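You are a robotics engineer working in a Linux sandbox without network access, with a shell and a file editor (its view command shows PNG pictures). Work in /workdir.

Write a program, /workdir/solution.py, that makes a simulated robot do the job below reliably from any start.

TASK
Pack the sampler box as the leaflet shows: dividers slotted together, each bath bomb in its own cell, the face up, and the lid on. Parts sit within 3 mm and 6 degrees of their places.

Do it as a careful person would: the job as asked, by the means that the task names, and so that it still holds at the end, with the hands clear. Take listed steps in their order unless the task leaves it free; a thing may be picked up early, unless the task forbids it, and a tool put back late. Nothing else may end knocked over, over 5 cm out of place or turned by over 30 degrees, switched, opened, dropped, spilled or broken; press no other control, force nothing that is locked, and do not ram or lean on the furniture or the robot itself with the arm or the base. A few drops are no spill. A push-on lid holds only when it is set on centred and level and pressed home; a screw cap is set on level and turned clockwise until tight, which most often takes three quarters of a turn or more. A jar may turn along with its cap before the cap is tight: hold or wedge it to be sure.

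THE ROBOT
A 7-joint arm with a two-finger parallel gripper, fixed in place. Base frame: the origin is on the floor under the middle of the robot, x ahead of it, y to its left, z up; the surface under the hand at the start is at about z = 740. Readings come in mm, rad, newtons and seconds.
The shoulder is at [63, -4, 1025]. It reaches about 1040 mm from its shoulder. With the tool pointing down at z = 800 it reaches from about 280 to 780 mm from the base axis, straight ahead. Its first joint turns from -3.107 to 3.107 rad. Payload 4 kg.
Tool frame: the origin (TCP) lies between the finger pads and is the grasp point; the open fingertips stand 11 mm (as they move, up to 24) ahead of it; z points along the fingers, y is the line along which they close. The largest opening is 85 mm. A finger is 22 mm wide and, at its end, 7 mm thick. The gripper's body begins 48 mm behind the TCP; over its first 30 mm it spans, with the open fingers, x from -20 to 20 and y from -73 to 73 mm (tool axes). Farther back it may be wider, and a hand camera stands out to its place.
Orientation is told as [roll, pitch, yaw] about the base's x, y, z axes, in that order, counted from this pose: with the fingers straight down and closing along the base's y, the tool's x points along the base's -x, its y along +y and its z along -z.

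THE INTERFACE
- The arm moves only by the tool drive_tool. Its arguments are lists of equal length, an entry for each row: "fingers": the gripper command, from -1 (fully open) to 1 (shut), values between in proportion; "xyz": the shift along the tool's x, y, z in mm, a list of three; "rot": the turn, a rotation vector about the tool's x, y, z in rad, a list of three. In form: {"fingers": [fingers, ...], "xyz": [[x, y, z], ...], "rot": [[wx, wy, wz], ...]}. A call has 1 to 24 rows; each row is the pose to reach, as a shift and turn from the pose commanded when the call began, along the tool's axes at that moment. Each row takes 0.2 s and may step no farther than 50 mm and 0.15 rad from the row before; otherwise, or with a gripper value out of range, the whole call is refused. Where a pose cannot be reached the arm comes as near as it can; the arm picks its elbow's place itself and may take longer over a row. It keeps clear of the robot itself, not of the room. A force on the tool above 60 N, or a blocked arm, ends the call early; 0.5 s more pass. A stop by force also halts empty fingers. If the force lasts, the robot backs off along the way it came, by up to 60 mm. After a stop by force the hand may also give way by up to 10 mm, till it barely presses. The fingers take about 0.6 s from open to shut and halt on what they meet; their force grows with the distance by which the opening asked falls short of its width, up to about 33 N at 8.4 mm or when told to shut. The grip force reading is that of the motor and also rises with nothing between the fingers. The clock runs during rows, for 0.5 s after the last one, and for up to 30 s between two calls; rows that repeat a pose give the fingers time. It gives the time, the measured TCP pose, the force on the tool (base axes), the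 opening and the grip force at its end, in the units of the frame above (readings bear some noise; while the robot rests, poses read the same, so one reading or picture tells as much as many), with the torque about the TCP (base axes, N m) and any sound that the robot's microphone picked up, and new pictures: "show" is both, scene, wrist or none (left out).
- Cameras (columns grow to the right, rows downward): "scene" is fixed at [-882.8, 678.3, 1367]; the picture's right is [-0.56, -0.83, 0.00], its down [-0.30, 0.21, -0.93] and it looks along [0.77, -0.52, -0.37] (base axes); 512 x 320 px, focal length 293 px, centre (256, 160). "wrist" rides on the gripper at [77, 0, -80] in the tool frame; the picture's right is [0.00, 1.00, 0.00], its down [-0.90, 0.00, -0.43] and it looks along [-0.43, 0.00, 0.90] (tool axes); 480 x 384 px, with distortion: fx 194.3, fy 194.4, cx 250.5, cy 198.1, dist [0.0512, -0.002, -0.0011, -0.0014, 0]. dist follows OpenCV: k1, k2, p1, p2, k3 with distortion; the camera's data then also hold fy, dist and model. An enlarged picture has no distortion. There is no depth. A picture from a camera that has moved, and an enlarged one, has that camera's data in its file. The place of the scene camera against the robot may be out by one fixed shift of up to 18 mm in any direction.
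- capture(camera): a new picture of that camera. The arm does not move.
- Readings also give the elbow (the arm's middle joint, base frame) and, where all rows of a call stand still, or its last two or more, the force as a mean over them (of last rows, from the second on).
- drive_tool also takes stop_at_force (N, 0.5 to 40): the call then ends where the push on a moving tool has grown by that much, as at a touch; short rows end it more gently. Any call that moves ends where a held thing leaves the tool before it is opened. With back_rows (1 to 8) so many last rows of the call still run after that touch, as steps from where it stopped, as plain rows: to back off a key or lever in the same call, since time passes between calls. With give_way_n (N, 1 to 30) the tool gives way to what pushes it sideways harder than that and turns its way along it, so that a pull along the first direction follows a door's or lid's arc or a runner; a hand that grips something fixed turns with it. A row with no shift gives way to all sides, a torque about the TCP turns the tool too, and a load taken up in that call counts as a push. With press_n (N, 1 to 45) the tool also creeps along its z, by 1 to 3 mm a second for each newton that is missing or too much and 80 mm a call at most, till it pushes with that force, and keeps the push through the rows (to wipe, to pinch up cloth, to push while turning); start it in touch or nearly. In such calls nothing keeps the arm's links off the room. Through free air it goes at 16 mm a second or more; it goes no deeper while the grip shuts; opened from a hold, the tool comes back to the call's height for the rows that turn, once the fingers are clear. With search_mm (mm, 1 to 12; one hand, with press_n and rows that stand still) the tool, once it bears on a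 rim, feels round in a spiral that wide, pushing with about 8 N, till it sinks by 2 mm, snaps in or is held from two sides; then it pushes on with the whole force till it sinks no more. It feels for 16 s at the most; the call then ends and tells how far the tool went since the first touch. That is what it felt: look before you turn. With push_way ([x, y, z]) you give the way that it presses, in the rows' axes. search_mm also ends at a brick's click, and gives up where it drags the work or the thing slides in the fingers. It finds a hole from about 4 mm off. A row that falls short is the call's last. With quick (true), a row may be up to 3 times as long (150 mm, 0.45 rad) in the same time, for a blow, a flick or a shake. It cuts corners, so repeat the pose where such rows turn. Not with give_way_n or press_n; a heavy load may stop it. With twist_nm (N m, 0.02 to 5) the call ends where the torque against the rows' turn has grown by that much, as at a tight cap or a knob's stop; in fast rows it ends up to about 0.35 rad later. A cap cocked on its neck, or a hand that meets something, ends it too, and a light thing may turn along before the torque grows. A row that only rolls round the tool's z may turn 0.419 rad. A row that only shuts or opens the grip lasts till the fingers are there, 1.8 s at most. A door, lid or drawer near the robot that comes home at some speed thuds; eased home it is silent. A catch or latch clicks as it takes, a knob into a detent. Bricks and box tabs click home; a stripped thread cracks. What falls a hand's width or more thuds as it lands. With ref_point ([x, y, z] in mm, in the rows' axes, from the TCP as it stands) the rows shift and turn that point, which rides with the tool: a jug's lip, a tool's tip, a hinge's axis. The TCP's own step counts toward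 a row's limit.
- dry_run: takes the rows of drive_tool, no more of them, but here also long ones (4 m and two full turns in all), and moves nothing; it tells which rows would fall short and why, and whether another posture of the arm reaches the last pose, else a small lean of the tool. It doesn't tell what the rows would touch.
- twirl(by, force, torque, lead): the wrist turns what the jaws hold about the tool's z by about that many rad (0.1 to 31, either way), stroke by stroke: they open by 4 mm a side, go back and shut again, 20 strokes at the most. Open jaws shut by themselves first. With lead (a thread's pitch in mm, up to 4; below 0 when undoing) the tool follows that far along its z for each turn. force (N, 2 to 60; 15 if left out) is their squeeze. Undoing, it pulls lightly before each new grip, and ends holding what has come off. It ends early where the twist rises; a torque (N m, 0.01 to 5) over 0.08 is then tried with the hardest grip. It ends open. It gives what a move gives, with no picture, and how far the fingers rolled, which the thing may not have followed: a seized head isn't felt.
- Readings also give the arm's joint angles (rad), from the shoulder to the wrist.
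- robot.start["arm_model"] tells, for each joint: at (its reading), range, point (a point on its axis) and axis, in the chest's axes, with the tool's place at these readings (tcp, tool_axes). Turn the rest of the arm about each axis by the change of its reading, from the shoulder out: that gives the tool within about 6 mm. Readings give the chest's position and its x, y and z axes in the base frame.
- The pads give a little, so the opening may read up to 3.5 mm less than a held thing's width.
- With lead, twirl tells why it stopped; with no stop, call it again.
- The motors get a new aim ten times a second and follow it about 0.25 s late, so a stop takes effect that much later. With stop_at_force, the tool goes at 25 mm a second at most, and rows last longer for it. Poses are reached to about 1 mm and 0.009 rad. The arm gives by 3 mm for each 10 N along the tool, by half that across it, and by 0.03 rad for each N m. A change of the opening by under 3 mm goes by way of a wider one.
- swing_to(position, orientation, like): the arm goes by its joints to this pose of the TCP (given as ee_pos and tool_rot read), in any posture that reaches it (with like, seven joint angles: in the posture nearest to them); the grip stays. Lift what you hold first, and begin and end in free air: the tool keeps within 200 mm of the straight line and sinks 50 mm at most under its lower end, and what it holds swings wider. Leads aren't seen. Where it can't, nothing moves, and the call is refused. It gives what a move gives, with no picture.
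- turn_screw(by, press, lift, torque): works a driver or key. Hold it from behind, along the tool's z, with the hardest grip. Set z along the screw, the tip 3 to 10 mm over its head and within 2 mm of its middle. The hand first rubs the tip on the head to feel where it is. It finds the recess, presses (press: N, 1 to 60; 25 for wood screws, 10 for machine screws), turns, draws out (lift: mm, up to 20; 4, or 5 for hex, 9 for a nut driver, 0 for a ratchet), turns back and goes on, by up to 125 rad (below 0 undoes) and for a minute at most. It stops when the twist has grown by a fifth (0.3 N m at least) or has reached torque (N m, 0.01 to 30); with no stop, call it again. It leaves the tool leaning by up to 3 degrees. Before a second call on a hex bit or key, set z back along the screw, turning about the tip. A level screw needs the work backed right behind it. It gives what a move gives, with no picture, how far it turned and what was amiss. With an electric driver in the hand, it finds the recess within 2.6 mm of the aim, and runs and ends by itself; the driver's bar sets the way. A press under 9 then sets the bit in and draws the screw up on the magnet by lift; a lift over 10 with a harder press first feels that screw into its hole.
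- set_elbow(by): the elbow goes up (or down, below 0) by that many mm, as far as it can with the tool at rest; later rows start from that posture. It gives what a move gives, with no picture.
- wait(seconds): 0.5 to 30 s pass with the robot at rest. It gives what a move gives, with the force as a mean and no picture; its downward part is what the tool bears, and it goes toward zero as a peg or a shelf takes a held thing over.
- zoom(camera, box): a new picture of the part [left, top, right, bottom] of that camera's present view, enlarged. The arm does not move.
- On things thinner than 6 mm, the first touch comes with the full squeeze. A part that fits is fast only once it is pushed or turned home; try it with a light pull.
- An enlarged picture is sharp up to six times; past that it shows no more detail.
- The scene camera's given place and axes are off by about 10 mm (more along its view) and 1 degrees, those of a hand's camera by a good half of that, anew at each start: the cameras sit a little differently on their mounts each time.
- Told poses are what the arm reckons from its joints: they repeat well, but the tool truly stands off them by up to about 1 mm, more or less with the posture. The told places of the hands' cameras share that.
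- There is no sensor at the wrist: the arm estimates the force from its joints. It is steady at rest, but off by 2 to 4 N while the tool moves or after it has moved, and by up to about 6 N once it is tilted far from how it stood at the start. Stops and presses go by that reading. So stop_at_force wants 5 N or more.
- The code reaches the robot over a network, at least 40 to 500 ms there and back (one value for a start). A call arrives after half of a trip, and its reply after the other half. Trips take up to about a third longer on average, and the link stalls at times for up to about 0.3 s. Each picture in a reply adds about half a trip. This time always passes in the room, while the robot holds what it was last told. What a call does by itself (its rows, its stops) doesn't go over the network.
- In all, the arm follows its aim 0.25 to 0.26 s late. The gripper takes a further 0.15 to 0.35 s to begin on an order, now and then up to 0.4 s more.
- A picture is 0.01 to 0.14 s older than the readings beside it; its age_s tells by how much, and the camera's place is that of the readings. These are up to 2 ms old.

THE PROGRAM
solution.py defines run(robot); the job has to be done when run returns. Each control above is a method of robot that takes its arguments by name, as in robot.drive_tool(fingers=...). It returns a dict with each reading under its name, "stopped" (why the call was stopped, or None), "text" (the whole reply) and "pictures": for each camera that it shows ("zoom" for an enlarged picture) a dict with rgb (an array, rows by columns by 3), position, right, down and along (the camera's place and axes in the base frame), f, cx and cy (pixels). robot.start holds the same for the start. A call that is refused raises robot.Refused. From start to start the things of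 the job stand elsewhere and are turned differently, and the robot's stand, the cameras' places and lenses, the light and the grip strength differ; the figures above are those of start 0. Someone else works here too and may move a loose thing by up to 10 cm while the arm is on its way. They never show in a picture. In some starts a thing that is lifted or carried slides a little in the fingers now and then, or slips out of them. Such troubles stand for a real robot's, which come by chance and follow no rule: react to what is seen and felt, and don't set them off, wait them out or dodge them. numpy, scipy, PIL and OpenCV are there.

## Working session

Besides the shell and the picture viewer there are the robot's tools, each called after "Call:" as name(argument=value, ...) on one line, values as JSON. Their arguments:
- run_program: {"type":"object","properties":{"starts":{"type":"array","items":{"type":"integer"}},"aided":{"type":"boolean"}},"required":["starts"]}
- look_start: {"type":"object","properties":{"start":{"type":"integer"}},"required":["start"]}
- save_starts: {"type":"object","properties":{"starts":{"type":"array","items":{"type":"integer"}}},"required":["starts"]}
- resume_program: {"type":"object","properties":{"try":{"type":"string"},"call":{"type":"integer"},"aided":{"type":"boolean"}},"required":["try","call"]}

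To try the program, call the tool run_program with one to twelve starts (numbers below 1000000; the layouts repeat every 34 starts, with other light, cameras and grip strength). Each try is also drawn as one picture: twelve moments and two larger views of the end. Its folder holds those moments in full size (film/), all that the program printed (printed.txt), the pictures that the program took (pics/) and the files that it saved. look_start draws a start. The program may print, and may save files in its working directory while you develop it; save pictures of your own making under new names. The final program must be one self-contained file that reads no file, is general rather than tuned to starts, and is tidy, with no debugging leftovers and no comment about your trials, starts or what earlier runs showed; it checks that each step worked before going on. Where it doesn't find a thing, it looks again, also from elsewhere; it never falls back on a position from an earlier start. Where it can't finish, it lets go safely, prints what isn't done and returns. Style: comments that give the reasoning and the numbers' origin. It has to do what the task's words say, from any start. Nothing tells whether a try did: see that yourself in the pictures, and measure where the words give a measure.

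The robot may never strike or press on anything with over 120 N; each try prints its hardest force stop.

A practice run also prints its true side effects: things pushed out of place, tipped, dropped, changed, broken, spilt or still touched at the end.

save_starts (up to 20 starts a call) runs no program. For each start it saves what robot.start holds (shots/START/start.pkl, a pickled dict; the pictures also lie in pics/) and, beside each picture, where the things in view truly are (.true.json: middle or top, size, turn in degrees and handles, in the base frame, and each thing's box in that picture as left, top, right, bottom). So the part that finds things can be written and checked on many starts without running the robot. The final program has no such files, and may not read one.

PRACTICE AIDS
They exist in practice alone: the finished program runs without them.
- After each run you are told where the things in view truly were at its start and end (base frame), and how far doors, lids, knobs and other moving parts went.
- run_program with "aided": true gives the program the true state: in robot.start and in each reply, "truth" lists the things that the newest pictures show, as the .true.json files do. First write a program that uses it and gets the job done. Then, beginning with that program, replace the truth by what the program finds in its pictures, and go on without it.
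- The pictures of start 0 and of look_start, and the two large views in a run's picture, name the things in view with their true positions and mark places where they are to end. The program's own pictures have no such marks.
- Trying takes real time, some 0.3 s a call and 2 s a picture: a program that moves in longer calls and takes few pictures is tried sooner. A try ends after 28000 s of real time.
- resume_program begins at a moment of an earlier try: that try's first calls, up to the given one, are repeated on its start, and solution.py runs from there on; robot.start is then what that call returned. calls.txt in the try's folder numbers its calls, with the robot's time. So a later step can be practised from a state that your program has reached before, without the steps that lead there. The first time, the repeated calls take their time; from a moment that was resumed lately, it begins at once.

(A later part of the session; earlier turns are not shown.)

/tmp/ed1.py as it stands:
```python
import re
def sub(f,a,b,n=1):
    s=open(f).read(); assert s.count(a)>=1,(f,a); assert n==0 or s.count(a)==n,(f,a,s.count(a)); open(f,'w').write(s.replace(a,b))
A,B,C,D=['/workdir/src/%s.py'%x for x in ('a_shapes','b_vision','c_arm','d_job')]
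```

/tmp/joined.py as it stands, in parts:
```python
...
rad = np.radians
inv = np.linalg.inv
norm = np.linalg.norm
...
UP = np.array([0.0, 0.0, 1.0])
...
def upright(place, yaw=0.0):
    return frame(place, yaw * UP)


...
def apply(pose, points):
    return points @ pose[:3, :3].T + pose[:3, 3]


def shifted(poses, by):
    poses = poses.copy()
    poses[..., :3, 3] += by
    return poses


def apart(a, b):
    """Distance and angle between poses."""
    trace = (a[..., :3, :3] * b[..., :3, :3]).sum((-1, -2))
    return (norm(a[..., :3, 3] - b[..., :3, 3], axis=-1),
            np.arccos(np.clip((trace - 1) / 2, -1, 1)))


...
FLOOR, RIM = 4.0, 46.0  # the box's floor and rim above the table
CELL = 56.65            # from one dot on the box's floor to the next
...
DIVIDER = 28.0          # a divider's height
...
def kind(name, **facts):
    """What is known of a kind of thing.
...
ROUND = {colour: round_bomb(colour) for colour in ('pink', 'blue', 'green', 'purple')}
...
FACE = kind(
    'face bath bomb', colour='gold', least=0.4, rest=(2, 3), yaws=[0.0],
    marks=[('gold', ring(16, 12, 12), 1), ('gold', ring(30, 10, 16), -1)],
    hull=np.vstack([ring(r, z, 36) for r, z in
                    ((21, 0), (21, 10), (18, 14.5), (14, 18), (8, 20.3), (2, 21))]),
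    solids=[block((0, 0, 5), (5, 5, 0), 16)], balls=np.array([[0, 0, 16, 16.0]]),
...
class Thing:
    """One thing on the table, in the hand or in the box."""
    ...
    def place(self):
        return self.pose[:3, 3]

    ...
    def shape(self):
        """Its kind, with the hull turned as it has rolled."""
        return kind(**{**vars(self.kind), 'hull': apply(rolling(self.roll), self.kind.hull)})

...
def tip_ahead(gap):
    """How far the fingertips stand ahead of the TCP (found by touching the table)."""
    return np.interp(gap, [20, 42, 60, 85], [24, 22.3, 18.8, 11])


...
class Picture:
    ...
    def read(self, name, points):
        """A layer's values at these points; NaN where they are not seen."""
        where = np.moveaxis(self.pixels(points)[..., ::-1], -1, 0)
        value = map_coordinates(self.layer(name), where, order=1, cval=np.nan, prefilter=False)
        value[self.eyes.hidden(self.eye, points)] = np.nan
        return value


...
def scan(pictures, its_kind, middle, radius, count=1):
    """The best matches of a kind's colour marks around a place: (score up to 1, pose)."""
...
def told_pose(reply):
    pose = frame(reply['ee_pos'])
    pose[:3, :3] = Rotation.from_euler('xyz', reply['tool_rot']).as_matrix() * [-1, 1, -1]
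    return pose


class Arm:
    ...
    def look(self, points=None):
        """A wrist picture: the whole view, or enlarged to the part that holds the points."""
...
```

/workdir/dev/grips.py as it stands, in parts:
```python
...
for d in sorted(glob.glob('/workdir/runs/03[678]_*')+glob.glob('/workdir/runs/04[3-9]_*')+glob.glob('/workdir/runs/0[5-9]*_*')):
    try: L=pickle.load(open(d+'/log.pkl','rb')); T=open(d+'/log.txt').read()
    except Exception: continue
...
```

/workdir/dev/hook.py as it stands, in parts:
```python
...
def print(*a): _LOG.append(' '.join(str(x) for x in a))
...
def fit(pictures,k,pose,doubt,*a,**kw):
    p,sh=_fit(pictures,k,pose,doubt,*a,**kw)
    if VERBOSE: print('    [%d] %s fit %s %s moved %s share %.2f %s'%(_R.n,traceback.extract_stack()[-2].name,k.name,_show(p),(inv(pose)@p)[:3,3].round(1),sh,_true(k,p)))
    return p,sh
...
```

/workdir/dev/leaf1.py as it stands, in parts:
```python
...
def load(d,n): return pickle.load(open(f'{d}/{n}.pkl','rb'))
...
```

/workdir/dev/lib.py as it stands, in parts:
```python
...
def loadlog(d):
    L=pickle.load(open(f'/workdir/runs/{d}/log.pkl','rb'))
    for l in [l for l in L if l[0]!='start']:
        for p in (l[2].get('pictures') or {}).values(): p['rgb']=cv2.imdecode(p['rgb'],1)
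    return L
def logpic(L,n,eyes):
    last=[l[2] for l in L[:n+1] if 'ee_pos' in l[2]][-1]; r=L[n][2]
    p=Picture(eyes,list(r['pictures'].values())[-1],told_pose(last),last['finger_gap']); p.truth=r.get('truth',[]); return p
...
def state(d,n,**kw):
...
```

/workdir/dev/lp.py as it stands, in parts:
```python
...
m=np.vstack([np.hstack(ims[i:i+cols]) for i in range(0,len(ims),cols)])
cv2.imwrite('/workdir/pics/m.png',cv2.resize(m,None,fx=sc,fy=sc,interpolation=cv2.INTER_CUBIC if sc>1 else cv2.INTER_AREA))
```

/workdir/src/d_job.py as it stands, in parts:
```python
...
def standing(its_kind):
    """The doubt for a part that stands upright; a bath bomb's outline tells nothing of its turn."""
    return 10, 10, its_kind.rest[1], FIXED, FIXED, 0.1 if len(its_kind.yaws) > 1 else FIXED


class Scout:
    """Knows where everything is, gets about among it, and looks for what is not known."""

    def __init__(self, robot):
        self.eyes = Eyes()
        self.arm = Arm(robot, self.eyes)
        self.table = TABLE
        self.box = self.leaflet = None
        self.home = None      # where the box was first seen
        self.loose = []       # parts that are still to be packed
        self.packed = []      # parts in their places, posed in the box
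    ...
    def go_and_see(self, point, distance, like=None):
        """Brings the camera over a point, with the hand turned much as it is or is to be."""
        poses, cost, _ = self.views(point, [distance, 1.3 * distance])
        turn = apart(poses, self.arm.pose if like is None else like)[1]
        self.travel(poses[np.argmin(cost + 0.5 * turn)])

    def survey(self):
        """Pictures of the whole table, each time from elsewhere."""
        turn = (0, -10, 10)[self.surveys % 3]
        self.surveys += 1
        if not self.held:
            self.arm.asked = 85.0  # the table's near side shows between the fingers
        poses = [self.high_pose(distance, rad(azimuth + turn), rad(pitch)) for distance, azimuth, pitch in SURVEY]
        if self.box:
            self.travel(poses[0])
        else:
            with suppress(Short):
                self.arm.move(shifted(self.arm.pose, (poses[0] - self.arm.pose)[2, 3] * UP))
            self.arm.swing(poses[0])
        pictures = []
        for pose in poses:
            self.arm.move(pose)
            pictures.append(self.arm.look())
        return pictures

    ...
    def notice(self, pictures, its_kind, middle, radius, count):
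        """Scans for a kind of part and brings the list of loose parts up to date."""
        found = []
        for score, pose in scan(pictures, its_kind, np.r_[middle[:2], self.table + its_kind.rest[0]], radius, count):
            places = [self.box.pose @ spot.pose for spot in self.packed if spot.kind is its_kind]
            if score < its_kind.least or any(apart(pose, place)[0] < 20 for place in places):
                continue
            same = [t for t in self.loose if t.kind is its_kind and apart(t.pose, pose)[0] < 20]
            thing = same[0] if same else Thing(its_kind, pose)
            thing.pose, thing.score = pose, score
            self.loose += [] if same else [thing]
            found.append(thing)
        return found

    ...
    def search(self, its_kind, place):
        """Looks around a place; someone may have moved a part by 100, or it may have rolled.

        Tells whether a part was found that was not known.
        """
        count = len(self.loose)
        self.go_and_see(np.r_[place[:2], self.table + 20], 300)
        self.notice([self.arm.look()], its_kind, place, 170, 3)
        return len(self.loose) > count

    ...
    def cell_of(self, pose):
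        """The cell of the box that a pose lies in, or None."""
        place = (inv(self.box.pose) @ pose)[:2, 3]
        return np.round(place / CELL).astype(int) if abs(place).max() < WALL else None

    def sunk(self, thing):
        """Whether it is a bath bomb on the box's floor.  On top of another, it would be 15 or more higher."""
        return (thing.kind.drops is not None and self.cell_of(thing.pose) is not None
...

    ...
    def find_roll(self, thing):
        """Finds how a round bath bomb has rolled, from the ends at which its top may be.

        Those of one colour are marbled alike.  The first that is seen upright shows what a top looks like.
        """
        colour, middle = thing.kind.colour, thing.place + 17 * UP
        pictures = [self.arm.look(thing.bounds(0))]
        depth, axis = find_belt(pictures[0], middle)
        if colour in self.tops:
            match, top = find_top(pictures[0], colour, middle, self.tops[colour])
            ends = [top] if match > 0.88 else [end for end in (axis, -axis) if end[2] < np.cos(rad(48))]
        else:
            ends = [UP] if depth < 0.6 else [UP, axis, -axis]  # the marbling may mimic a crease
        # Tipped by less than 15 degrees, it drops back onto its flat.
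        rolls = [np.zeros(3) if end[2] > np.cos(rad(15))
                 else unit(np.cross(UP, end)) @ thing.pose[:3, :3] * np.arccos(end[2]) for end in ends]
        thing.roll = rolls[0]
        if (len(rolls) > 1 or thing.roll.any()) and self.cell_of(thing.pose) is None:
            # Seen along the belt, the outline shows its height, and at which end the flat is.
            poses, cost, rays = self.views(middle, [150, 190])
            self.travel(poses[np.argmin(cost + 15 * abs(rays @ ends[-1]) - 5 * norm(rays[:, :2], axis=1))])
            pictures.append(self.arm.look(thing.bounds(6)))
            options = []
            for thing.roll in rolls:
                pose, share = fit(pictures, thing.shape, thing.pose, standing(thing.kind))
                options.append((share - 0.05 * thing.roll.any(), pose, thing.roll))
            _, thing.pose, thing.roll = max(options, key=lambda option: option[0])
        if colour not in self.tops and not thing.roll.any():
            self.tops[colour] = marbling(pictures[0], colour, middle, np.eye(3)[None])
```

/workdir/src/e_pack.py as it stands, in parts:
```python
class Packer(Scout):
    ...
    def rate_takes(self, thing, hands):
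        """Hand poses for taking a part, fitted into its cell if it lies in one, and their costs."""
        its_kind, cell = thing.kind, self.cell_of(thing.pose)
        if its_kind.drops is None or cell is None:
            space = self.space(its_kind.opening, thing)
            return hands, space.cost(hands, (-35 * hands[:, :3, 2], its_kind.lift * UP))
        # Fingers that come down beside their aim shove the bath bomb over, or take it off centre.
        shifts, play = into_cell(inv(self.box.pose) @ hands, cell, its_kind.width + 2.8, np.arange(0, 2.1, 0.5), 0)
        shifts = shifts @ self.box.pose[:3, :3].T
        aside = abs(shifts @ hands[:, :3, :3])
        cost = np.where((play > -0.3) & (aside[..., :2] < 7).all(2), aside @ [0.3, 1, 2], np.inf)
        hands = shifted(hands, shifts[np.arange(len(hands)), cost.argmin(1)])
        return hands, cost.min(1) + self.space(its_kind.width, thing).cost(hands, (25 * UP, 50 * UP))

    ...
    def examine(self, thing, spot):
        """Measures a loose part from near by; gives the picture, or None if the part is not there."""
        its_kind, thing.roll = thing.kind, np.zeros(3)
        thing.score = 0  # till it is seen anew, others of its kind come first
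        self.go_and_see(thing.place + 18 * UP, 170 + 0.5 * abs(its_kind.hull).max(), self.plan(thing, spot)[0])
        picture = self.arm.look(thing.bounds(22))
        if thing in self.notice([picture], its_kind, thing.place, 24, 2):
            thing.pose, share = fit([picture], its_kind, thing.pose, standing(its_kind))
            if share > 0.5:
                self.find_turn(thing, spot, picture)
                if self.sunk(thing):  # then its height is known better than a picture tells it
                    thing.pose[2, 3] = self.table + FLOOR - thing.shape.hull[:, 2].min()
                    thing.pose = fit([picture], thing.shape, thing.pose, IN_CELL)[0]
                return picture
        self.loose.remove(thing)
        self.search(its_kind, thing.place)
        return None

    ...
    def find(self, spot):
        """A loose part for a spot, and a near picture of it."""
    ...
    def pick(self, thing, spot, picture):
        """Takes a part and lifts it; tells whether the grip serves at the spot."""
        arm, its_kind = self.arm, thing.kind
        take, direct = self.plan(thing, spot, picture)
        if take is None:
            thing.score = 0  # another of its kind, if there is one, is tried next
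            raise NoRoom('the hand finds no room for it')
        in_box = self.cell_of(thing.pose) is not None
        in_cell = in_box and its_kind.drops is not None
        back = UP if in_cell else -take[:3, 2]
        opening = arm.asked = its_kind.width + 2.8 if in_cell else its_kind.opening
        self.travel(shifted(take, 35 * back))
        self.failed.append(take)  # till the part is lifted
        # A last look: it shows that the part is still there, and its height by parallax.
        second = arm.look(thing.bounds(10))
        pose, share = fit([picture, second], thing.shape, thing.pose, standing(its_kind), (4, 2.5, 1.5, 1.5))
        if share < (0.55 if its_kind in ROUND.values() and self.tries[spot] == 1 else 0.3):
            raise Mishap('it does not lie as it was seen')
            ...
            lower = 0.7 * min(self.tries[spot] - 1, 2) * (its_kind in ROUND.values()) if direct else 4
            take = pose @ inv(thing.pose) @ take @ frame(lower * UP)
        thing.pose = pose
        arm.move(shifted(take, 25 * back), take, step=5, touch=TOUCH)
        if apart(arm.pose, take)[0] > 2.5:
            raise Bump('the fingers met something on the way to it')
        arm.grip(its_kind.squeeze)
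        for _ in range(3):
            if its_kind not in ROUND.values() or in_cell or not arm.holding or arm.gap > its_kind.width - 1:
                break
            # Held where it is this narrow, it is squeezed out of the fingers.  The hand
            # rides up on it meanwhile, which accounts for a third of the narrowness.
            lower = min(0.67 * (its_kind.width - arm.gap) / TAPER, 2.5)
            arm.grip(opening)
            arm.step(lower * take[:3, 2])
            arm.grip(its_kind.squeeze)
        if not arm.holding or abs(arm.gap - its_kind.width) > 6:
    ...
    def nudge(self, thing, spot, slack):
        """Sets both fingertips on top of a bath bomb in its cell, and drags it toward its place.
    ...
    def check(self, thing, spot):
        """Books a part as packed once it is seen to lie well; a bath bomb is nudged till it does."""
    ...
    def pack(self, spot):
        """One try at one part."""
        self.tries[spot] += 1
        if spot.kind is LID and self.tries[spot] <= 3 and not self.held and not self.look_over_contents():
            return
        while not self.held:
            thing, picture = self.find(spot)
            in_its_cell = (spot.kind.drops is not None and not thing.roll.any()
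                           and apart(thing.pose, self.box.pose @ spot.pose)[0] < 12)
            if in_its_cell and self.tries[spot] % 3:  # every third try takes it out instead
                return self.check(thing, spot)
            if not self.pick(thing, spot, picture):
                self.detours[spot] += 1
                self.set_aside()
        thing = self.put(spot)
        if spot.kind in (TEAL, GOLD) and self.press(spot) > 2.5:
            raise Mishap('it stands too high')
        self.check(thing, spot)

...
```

```bash
cd /workdir; cat > dev/dr.py <<'E'
import sys,glob,re
# one line for each drop: what followed
for d in sorted(glob.glob('/workdir/runs/%s*'%sys.argv[1])):
    T=open(d+'/log.txt').read().split('\n'); cur=None; print(d[-11:])
    for i,l in enumerate(T):
        if l.startswith('DROPPED'):
            cur=re.sub(r'\s+',' ',l[8:].replace(' bath bomb','')); first=True
        elif cur is None: continue
        elif 'examine fit' in l and first:
            m=re.search(r'\((\S+) (\S+) (\S+)\|.*tilt (\S+)',l); cur+=' -> z%.0f t%s:'%(float(m[3])-740,m[4]); first=False
        elif 'bomb: ' in l and not T[i-1].startswith('DROPPED'):
            t=l.split(': ')[1]; cur+=' '+next((v for k,v in (('room','NOROOM'),('not found','NF'),('slipped','slip'),('slid','slid'),('missed','miss'),('met some','met'),('rolled','rolled'),('off its','off'),('not lie','moved')) if k in t),'"'+t[:25]+'"')
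        elif ' picked ' in l: cur+=' D' if 'DETOUR' in l else ' P'
        elif ' nudged ' in l: cur+=' n'
        elif 'PACKED' in l or 'GAVE UP' in l:
            print('  ',re.sub(r'( \w+)\1{2,}',lambda m:m[1]+'x%d'%(len(m[0])//len(m[1])),cur),'OK' if 'PACKED' in l else 'GAVE UP'); cur=None
E
python3 dev/dr.py 044
```

```text
044_start38
   pink [-1. 1.] at [-58. 51.] [119] -> z1 t152: slipx4 Dx4 P slip P n OK
   blue [0. 1.] at [-2. 35.] [284] -> z-2 t135: Dx3 P OK
   green [1. 1.] at [79. 70.] [369] -> z-3 t135: slip miss slip Dx3 P n OK
   purple [-1. 0.] at [-74. -12.] [506] -> z-2 t110: Dx3 P OK
   purple [1. 0.] at [32. 13.] [592] -> z1 t0: NOROOM NOROOM NF NOROOMx7 NF GAVE UP
044_start43
   green [1. 1.] at [53. 55.] [121] -> z-4 t59: NOROOMx11 GAVE UP
   blue [0. 1.] at [-11. 49.] [232] -> z-3 t116: Dx3 P OK
   pink [-1. 1.] at [32. 5.] [316] -> z3 t0: NOROOMx5 metx3 NOROOMx3 GAVE UP
044_start45
   green [1. 1.] at [41. 80.] [119] -> z-3 t67: D D P OK
   blue [0. 1.] at [20. 32.] [184] -> z6 t16: D P OK
   pink [-1. 1.] at [-60. 32.] [232] -> z0 t39: NOROOM D D P n OK
   purple [-1. 0.] at [-55. -19.] [325] -> z4 t0: n n OK
   purple [1. 0.] at [45. -4.] [380] -> z4 t0: n n OK
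   blue [ 0. -1.] at [ 7. -36.] [420] -> z13 t124: Dx3 P OK
   pink [ 1. -1.] at [ 43. -56.] [503] -> z-4 t122: Dx3 P n OK
   green [-1. -1.] at [-62. -49.] [597] -> z-4 t116: Dx3 P n OK
044_start47
   blue [0. 1.] at [74. 66.] [119] -> z-8 t116: met D D P OK
   green [1. 1.] at [74. 43.] [207] -> z-0 t0: P n OK
   pink [-1. 1.] at [-77. 36.] [249] -> z-4 t124: NOROOMx3 miss miss NOROOMx4 miss miss GAVE UP
   purple [-1. 0.] at [-63. -3.] [405] -> z4 t0: n OK
   purple [1. 0.] at [ 74. -32.] [435] -> z-7 t59: D P OK
   pink [ 1. -1.] at [-54. 58.] [493] -> z3 t0: NFx4 NOROOM NFx3 NOROOMx3 GAVE UP
044_start50
   pink [-1. 1.] at [-69. 40.] [131] -> z5 t0: P OK
   blue [0. 1.] at [15. 69.] [166] -> z-3 t116: Dx3 P OK
   purple [-1. 0.] at [ 6. -28.] [292] -> z-1 t153: slip met met miss slip Dx4 P OK
   purple [1. 0.] at [65. -2.] [461] -> z-2 t111: slip met met D D slip Dx3 P OK
   blue [ 0. -1.] at [ 16. -38.] [631] -> z12 t115: NOROOM moved NOROOMx9 GAVE UP
   pink [ 1. -1.] at [ 73. -69.] [757] -> z-2 t157: Dx5 P OK
   green [-1. -1.] at [-15. 24.] [890] NFx10 GAVE UP
044_start52
   pink [-1. 1.] at [-77. 39.] [169] -> z-2 t60: D D P OK
   blue [0. 1.] at [-21. 33.] [233] -> z-3 t42: D D P n OK
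   green [1. 1.] at [69. 43.] [302] -> z-5 t88: D D P OK
   purple [-1. 0.] at [-52. -1.] [381] -> z-5 t116: met met Dx3 P OK
   purple [1. 0.] at [61. 17.] [583] -> z-8 t122: D D P OK
   blue [ 0. -1.] at [ -6. -41.] [652] -> z5 t0: n n OK
   green [-1. -1.] at [61. 15.] [693] -> z-2 t116: met met slip slip met Dx3 P n OK
```

```bash
cd /workdir; cat > dev/mp.py <<'E'
import sys,pickle,cv2,numpy as np,glob
# mp.py cols scale RUN:n ...   first picture at or after call n
cols=int(sys.argv[1]); sc=float(sys.argv[2]); ims=[]; C={}
for a in sys.argv[3:]:
    r,n=a.split(':'); n=int(n)
    if r not in C: C[r]=pickle.load(open(sorted(glob.glob(f'/workdir/runs/{r}*'),key=len)[0]+'/log.pkl','rb'))
    L=C[r]
    while not L[n][2].get('pictures'): n+=1
    i=cv2.imdecode(list(L[n][2]['pictures'].values())[-1]['rgb'],1)[:,:,::-1].copy(); cv2.putText(i,r[-7:]+' '+str(n),(3,18),0,.7,(0,0,255),2); ims.append(i)
while len(ims)%cols: ims.append(np.zeros_like(ims[0]))
m=np.vstack([np.hstack(ims[i:i+cols]) for i in range(0,len(ims),cols)])
cv2.imwrite('/workdir/pics/m.png',cv2.resize(m,None,fx=sc,fy=sc,interpolation=cv2.INTER_CUBIC if sc>1 else cv2.INTER_AREA))
E
for x in 38:592 43:121 43:316 47:249 47:493 50:631 50:890; do s=${x%:*}; n=${x#*:}; grep -A7 "DROPPED.*\[$n\]" runs/044_start$s/log.txt | grep "examine fit" | head -1 | cut -c1-170; done; python3 dev/mp.py 4 0.8 044_start38:595 044_start43:124 044_start43:319 044_start47:252 044_start47:493 044_start50:634 044_start50:890 044_start38:592
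```

```text
    [596] examine fit purple bath bomb (646.5 418.5 740.7|-0.0 t0.0) moved [-2.   1.8 -1.2] share 0.47 err [ -3.5  -0.5 -31.3] yaw 119.0 tilt 0
    [125] examine fit green bath bomb (480.4 389.2 735.7|0.0 t0.0) moved [ 4.4 -3.9 -6. ] share 0.94 err [ 0.4  0.2 -8.3] yaw -174.0 tilt 59
    [320] examine fit pink bath bomb (508.1 343.2 743.3|0.0 t0.0) moved [-0.1  1.7  1.5] share 1.00 err [ 0.1 -0.8 -0.7] yaw 90.0 tilt 0
    [254] examine fit pink bath bomb (619.9 188.7 735.8|-0.0 t0.0) moved [ 4.2  2.5 -5.8] share 1.00 err [ 0.9  1.7 -7.2] yaw -107.0 tilt 124
    [526] examine fit pink bath bomb (880.2 96.4 743.1|-0.0 t0.0) moved [0.3 1.4 1.5] share 0.42 err [ 222.2 -140.6   -0.9] yaw -24.0 tilt 0
    [635] examine fit blue bath bomb (664.5 317.3 751.5|-0.0 t0.0) moved [-4.6  0.5 10.1] share 0.81 err [ -0.5   3.3 -10.5] yaw 60.0 tilt 115
```

View /workdir/pics/m.png

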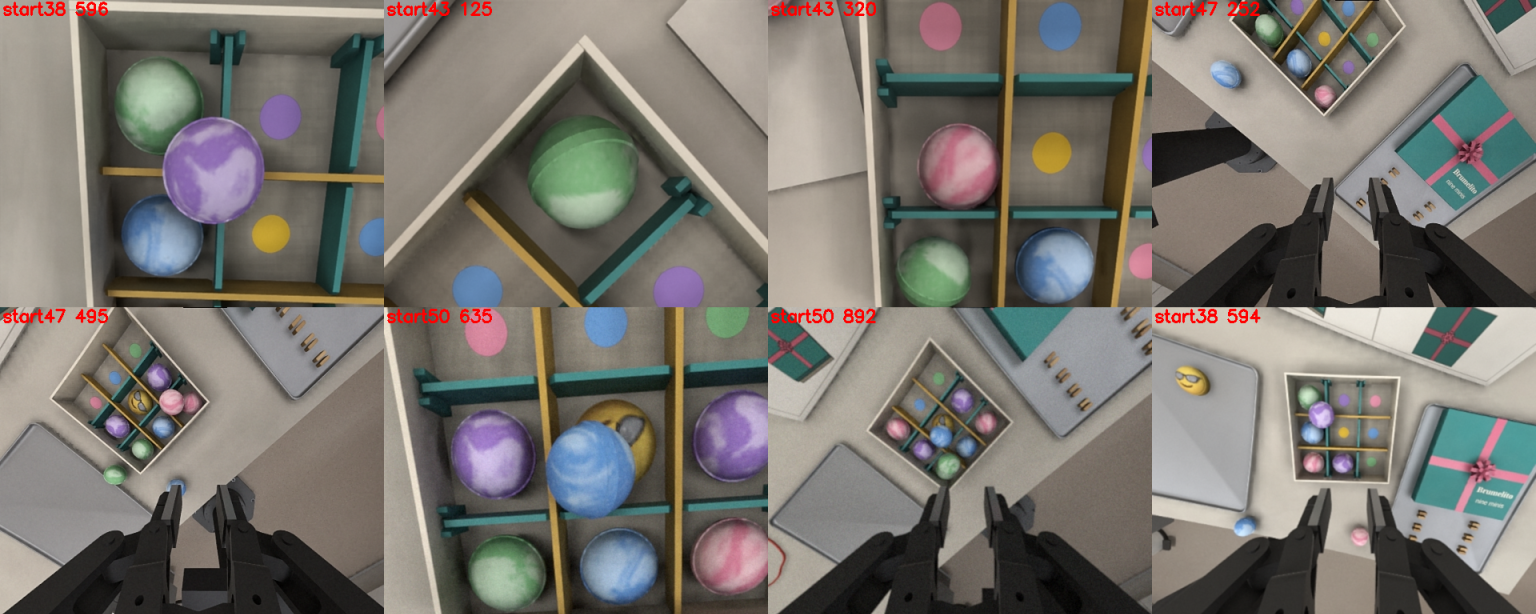

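```bash
cd /workdir; cat > dev/cp.py <<'E'
exec(open('/workdir/dev/lib.py').read())
import re
for d in sorted(glob.glob('/workdir/runs/%s*'%sys.argv[1])):
    d=d.split('/')[-1]; L=pickle.load(open(f'/workdir/runs/{d}/log.pkl','rb')); T=open(f'/workdir/runs/{d}/log.txt').read().split('\n')
    box=None
    for i,l in enumerate(T):
        m=re.search(r'fit box \((\S+) (\S+) (\S+)\|(\S+) ',l)
        if m: box=upright([float(m[k]) for k in (1,2,3)],rad(float(m[4])))
        m=re.match(r'\s+\[(\d+)\] pick fit (\w+) bath bomb \((\S+) (\S+) (\S+)\|.*err \[(.*)\] yaw (\S+) tilt (\S+)',l)
        if not m or m[2]=='face': continue
        n=int(m[1]); est=np.array([float(m[k]) for k in (3,4,5)])+18*UP; true=est-np.array(m[6].split(),float)
        loc=apply(inv(box),true)
        if abs(loc[:2]).max()>84: continue
        cell=np.round(loc[:2]/CELL); off=loc[:2]-cell*CELL
        r=L[n+1][2]
        if 'ee_pos' not in r: continue
        h=told_pose(r); tip=apply(h,np.array([0,0,tip_ahead(35)])); rel=apply(inv(h),true)-[0,0,tip_ahead(35)]
        gaps=[L[k][2].get('finger_gap') for k in (n+2,n+3)]
        out=next(x for x in T[i+1:] if 'picked' in x or 'bomb: ' in x)
        print(d[-2:],n,'cell',cell.astype(int),'off',off.round(),'z%.0f t%s'%(loc[2],m[8]),'lean %.0f'%np.degrees(np.arccos(-h[2,2])),'rel',rel.round(1),gaps,'OK' if 'picked' in out else out.split(': ')[1][:18])
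E
python3 dev/cp.py 044
```

```text
38 127 cell [-1  1] off [13. -1.] z21 t152 lean 10 rel [-0.   0.   7.3] [32.4, 26.8] it slipped out of 
38 138 cell [-1  1] off [13. -1.] z21 t156 lean 10 rel [0.6 1.  7. ] [31.1, 27.2] it slipped out of 
38 150 cell [-1  1] off [14. -0.] z21 t157 lean 10 rel [-0.8 -0.2  7.5] [30.4, 27.2] it slipped out of 
38 162 cell [-1  1] off [14.  1.] z21 t157 lean 16 rel [1.2 0.4 5.8] [33.7, 26.5] it slipped out of 
38 174 cell [-1  1] off [14.  1.] z21 t157 lean 10 rel [ 1.6 -0.6  7.3] [31.1, 30.8] OK
38 293 cell [0 1] off [11.  6.] z21 t135 lean 15 rel [-1.8  0.   5.7] [34.4, 34.4] OK
38 376 cell [1 1] off [ -1. -10.] z21 t135 lean 16 rel [-0.7  2.4  7.8] [30.4, 26.8] it slipped out of 
38 386 cell [1 1] off [-0. -9.] z21 t135 lean 11 rel [-0.3  0.2  8.3] [29.2, 38.0] the fingers missed
38 409 cell [1 1] off [-0. -9.] z21 t135 lean 16 rel [ 0.5 -1.3  7.1] [31.1, 26.8] it slipped out of 
38 421 cell [1 1] off [-1. -9.] z21 t135 lean 18 rel [-3.2  3.9  4.9] [35.3, 34.7] OK
38 515 cell [-1  0] off [ 8. -9.] z22 t110 lean 16 rel [-0.5 -1.   5.8] [32.8, 32.8] OK
43 241 cell [0 1] off [ 8. -8.] z22 t116 lean 15 rel [0.  0.4 5.7] [34.1, 34.1] OK
43 372 cell [1 0] off [-8.  9.] z23 t0 lean 15 rel [3.2 6.  8.4] [38.0, 85.3] the fingers met so
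43 394 cell [1 0] off [-8.  8.] z23 t0 lean 15 rel [3.2 6.2 9.2] [38.5, 85.3] the fingers met so
43 415 cell [1 0] off [-8.  8.] z23 t0 lean 16 rel [2.8 6.  8.6] [38.0, 85.3] the fingers met so
45 126 cell [0 1] off [7. 1.] z22 t67 lean 16 rel [-0.4 -0.2  5.8] [34.1, 34.1] OK
45 193 cell [0 1] off [10. -3.] z24 t16 lean 16 rel [1.1 0.2 1.7] [34.8, 34.5] OK
45 259 cell [-1  1] off [-8.  7.] z23 t39 lean 28 rel [ 4.7 -0.7  8.7] [31.2, 31.2] OK
45 427 cell [0 0] off [13. 13.] z40 t124 lean 0 rel [ 1.7 -2.3 -6. ] [36.4, 36.4] OK
45 510 cell [ 1 -1] off [ 1. -7.] z20 t122 lean 0 rel [-4.5  6.7  6.8] [33.1, 33.1] OK
45 604 cell [-1 -1] off [ 5. -8.] z21 t116 lean 11 rel [6.2 2.4 5.9] [32.8, 31.6] OK
47 284 cell [-1  1] off [-9.  8.] z22 t124 lean 28 rel [ 4.6 -0.9  9.1] [26.0, 38.1] the fingers missed
47 293 cell [-1  1] off [-9.  9.] z21 t121 lean 28 rel [ 5.3 -0.2 11.5] [26.8, 38.1] the fingers missed
47 347 cell [-1  1] off [-8.  9.] z21 t122 lean 28 rel [ 5.1  0.1 10.4] [27.3, 38.1] the fingers missed
47 356 cell [-1  1] off [-9. 10.] z21 t122 lean 28 rel [ 5.8  0.6 12.7] [27.3, 38.5] the fingers missed
50 138 cell [-1  1] off [-5. -2.] z23 t0 lean 0 rel [5.6 1.9 3.7] [34.4, 34.4] OK
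50 174 cell [1 1] off [ 7. -8.] z22 t116 lean 11 rel [-1.  -3.5  7.3] [31.9, 31.9] OK
50 302 cell [ 1 -1] off [ 7. -6.] z22 t153 lean 28 rel [ 2.9 -1.2  9.6] [30.4, 26.4] it slipped out of 
50 312 cell [ 1 -1] off [ 1. -6.] z22 t135 lean 7 rel [ 0.9 -4.  11.5] [38.4, 85.2] the fingers met so
50 333 cell [ 1 -1] off [ 1. -5.] z22 t135 lean 29 rel [-8.9  1.4 17. ] [38.4, 84.9] the fingers met so
50 353 cell [ 1 -1] off [ 1. -6.] z22 t135 lean 28 rel [-2.   3.9  6.7] [28.5, 38.1] the fingers missed
50 362 cell [ 1 -1] off [ 5. -6.] z22 t135 lean 28 rel [1.3 0.5 8.1] [30.4, 26.4] it slipped out of 
50 372 cell [ 1 -1] off [ 6. -8.] z23 t146 lean 28 rel [3.3 1.9 8.9] [30.4, 30.1] OK
50 468 cell [1 0] off [-13.   7.] z23 t111 lean 10 rel [0.2 2.4 6.6] [31.6, 25.7] it slipped out of 
50 478 cell [1 0] off [-12.   8.] z22 t114 lean 0 rel [ 1.8  7.9 14.2] [38.1, 85.2] the fingers met so
50 498 cell [1 0] off [-12.   7.] z22 t115 lean 0 rel [-2.2 -7.4 13.5] [38.4, 85.2] the fingers met so
50 519 cell [1 0] off [-12.   7.] z22 t116 lean 16 rel [ 0.2 -3.2  7.1] [34.4, 34.1] OK
50 656 cell [0 0] off [10. 13.] z41 t115 lean 10 rel [-1.   3.6 21.5] [85.2, 85.2] it does not lie as
52 177 cell [-1  0] off [-8. 11.] z23 t60 lean 15 rel [1.  0.4 3.8] [34.0, 32.9] OK
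52 240 cell [0 0] off [-3.  9.] z23 t42 lean 0 rel [-0.4  2.6  3.6] [35.2, 35.2] OK
52 310 cell [1 1] off [-12.   9.] z23 t88 lean 18 rel [-0.5 -0.7  4.8] [34.0, 34.0] OK
52 390 cell [-1  0] off [-8.  8.] z21 t116 lean 0 rel [ 0.8  6.8 13.2] [37.9, 85.2] the fingers met so
52 412 cell [-1  0] off [-7.  1.] z21 t116 lean 5 rel [ 6.3 -3.9 13.3] [38.4, 84.8] the fingers met so
52 432 cell [-1  0] off [-8.  1.] z21 t116 lean 5 rel [-6.2  3.9  8.1] [33.1, 33.1] OK
52 701 cell [ 1 -1] off [-2. -6.] z21 t116 lean 0 rel [ 5.  -4.6 10.8] [37.9, 85.2] the fingers met so
52 722 cell [ 1 -1] off [-3. -5.] z21 t116 lean 11 rel [ 5.5 -5.6  9. ] [38.4, 84.8] the fingers met so
52 746 cell [ 1 -1] off [-4. -7.] z21 t116 lean 11 rel [-5.9  3.5  6.8] [33.1, 27.1] it slipped out of 
52 760 cell [ 1 -1] off [-8. -7.] z21 t116 lean 11 rel [-1.9 -3.2  6.6] [35.2, 27.6] it slipped out of 
52 772 cell [ 1 -1] off [-3. -6.] z21 t116 lean 0 rel [ 5.4 -3.2 10.6] [38.4, 85.2] the fingers met so
52 794 cell [ 1 -1] off [-5. -4.] z21 t116 lean 5 rel [6.2 0.7 7.1] [32.9, 30.8] OK
```

```bash
cd /workdir; cat > /tmp/e1.py <<'EOF'
exec(open('/tmp/ed1.py').read()); E='/workdir/src/e_pack.py'
sub(D,"""            places = [self.box.pose @ spot.pose for spot in self.packed if spot.kind is its_kind]
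            if score < its_kind.least or any(apart(pose, place)[0] < 20 for place in places):
                continue
            same = [t for t in self.loose if t.kind is its_kind and apart(t.pose, pose)[0] < 20]
""","""            if score < its_kind.least:
                continue
            if its_kind.drops is not None and self.cell_of(pose) is not None:
                pose = find_height(pictures, its_kind, pose)
            if any(apart(pose, self.box.pose @ spot.pose)[0] < 20 for spot in self.packed if spot.kind is its_kind):
                continue
            same = [t for t in self.loose if t.kind is its_kind and norm((t.pose - pose)[:2, 3]) < 20]
""")
sub(D,"""

class Scout:""",'''

def find_height(pictures, its_kind, pose):
    """In the box a bath bomb may lie on the floor, on the face or on the dividers; its size tells which."""
    picture = min(pictures, key=lambda picture: norm(picture.eye - pose[:3, 3]))
    ray = picture.eye - apply(pose, 18 * UP)
    return max((fit([picture], its_kind, shifted(pose, ray * height / ray[2]), standing(its_kind))
                for height in (0, 17, DIVIDER + 2)), key=lambda result: result[1])[0]


class Scout:''')
sub(D,"""        thing.roll = rolls[0]
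        if (len(rolls) > 1 or thing.roll.any()) and self.cell_of(thing.pose) is None:
""","""        thing.roll = rolls[0]
        if thing.roll.any():  # its outline is smaller, so it is nearer than it seemed
            thing.pose = fit(pictures, thing.shape, thing.pose, standing(thing.kind))[0]
        if (len(rolls) > 1 or thing.roll.any()) and not self.sunk(thing):
""")
sub(E,"""                if self.sunk(thing):  # then its height is known better than a picture tells it
                    thing.pose[2, 3] = self.table + FLOOR - thing.shape.hull[:, 2].min()
""","""                if self.sunk(thing):  # however it has rolled, its middle is then within 1 of the same height
                    thing.pose[2, 3] = self.table + FLOOR
""")
sub(E,"""        if its_kind.drops is None or cell is None:
            space = self.space(its_kind.opening, thing)""","""        if not self.sunk(thing):
            space = self.space(its_kind.opening, thing)""")
sub(E,"(aside[..., :2] < 7).all(2)","(aside[..., :2] < [7, 3.5]).all(2)")
sub(E,"""        in_box = self.cell_of(thing.pose) is not None
        in_cell = in_box and its_kind.drops is not None
""","""        in_box, in_cell = self.cell_of(thing.pose) is not None, self.sunk(thing)
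""")
sub(E,"not in ROUND.values() or in_cell or not arm.holding","not in ROUND.values() or not arm.holding")
sub(E,"""        while not self.held:
            thing, picture = self.find(spot)
            in_its_cell = (spot.kind.drops is not None and not thing.roll.any()
                           and apart(thing.pose, self.box.pose @ spot.pose)[0] < 12)
            if in_its_cell and self.tries[spot] % 3:  # every third try takes it out instead
                return self.check(thing, spot)
            if not self.pick(thing, spot, picture):
""","""        shoves = 2
        while not self.held:
            thing, picture = self.find(spot)
            if self.sunk(thing):
                middle = Thing(spot.kind, upright((*self.cell_of(thing.pose) * CELL, FLOOR)))
                at_home = norm(middle.place - spot.place) < 1 and not thing.roll.any()
                if at_home and (self.tries[spot] % 3 or spot.kind is FACE):  # every third try takes a ball out instead
                    return self.check(thing, spot)
                if shoves and apart(thing.pose, self.box.pose @ middle.pose)[0] > 5:  # no room for a finger beside it
                    shoves -= 1
                    with suppress(NoRoom):
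                        self.nudge(thing, middle, (3, 0))
                        continue
            if not self.pick(thing, spot, picture):
""")
sub(D,"""            same = [t for""","""            same = [t for""")
sub(D,"""        self.go_and_see(np.r_[place[:2], self.table + 20], 300)
        self.notice([self.arm.look()], its_kind, place, 170, 3)""","""        self.go_and_see(np.r_[place[:2], self.table + 20], 300)
        self.notice([self.arm.look()], its_kind, place, 170, 4)""")
EOF
python3 /tmp/e1.py; cat > /tmp/t5.py <<'E'
exec(open('/workdir/dev/lib.py').read())
for d,ns,c in (('044_start38',(594,596),'purple'),('044_start47',(495,),'pink'),('044_start50',(633,635),'blue'),('044_start50',(892,),'green')):
    L=loadlog(d)
    for n in ns:
        p=state(d,n); p.held=None
        while not L[n][2].get('pictures'): n+=1
        pic=logpic(L,n,p.eyes); p.loose=[]
        T=[t['centre'] for t in pic.truth if t['name']=='mini bath bomb' and t['centre'][2]>770]
        print(d,n,[(t.place+18*UP).round().tolist()+[round(t.score,2)] for t in p.notice([pic],ROUND[c],p.box.place,170,4)],T)
        print('   scan',[(round(s,2),q[:2,3].round().tolist()) for s,q in scan([pic],ROUND[c],p.box.place+2*UP,170,4)])
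E
python3 /tmp/t5.py
```

```text
044_start38 594 [[637.0, 334.0, 789.0, 0.93], [650.0, 419.0, 790.0, 0.92]] [[650.0, 419.0, 790.0]]
   scan [(0.93, [632.0, 327.0]), (0.92, [647.0, 426.0]), (0.31, [698.0, 432.0]), (0.06, [806.0, 228.0])]
044_start38 596 [[650.0, 420.0, 789.0, 0.91]] [[650.0, 419.0, 790.0]]
   scan [(0.91, [650.0, 417.0]), (0.21, [707.0, 426.0]), (0.0, [578.0, 420.0]), (0.0, [524.0, 429.0])]
044_start47 495 [[618.0, 214.0, 789.0, 0.71]] [[618.0, 215.0, 783.0]]
   scan [(0.78, [620.0, 185.0]), (0.71, [620.0, 224.0]), (0.32, [623.0, 353.0]), (0.04, [557.0, 338.0])]
044_start50 633 [[661.0, 316.0, 776.0, 0.89], [649.0, 280.0, 787.0, 0.81]] [[665.0, 314.0, 780.0]]
   scan [(0.89, [659.0, 320.0]), (0.81, [641.0, 269.0]), (0.3, [713.0, 365.0]), (0.21, [779.0, 215.0])]
044_start50 635 [[665.0, 318.0, 774.0, 0.94]] [[665.0, 314.0, 780.0]]
   scan [(0.94, [668.0, 317.0]), (0.86, [644.0, 269.0]), (0.3, [719.0, 362.0]), (0.05, [731.0, 293.0])]
044_start50 892 [[593.0, 293.0, 788.0, 0.79]] [[595.0, 291.0, 789.0], [643.0, 303.0, 780.0]]
   scan [(0.79, [581.0, 300.0]), (0.32, [740.0, 303.0]), (0.15, [671.0, 342.0]), (0.13, [689.0, 300.0])]
```

```bash
cd /workdir; ls; wc -l src/*.py; cat dev/mk.sh; cat /tmp/ed1.py; cat /tmp/t5.py
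```

```text
__pycache__
dev
pics
runs
shots
solution.py
src
src_v1
src_v2
src_v3
start0
  399 src/a_shapes.py
  290 src/b_vision.py
  277 src/c_arm.py
  323 src/d_job.py
  539 src/e_pack.py
 1828 total
#!/bin/bash
# usage: mk.sh [extra python] [experiment file] -> solution.py with the dev hook
cd /workdir; cat src/[a-e]_*.py dev/hook.py $2 > solution.py; [ -n "$1" ] && echo "$1" >> solution.py; python3 -m py_compile solution.py && wc -l solution.py
import re
def sub(f,a,b,n=1):
    s=open(f).read(); assert s.count(a)>=1,(f,a); assert n==0 or s.count(a)==n,(f,a,s.count(a)); open(f,'w').write(s.replace(a,b))
A,B,C,D=['/workdir/src/%s.py'%x for x in ('a_shapes','b_vision','c_arm','d_job')]
exec(open('/workdir/dev/lib.py').read())
for d,ns,c in (('044_start38',(594,596),'purple'),('044_start47',(495,),'pink'),('044_start50',(633,635),'blue'),('044_start50',(892,),'green')):
    L=loadlog(d)
    for n in ns:
        p=state(d,n); p.held=None
        while not L[n][2].get('pictures'): n+=1
        pic=logpic(L,n,p.eyes); p.loose=[]
        T=[t['centre'] for t in pic.truth if t['name']=='mini bath bomb' and t['centre'][2]>770]
        print(d,n,[(t.place+18*UP).round().tolist()+[round(t.score,2)] for t in p.notice([pic],ROUND[c],p.box.place,170,4)],T)
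        print('   scan',[(round(s,2),q[:2,3].round().tolist()) for s,q in scan([pic],ROUND[c],p.box.place+2*UP,170,4)])
```

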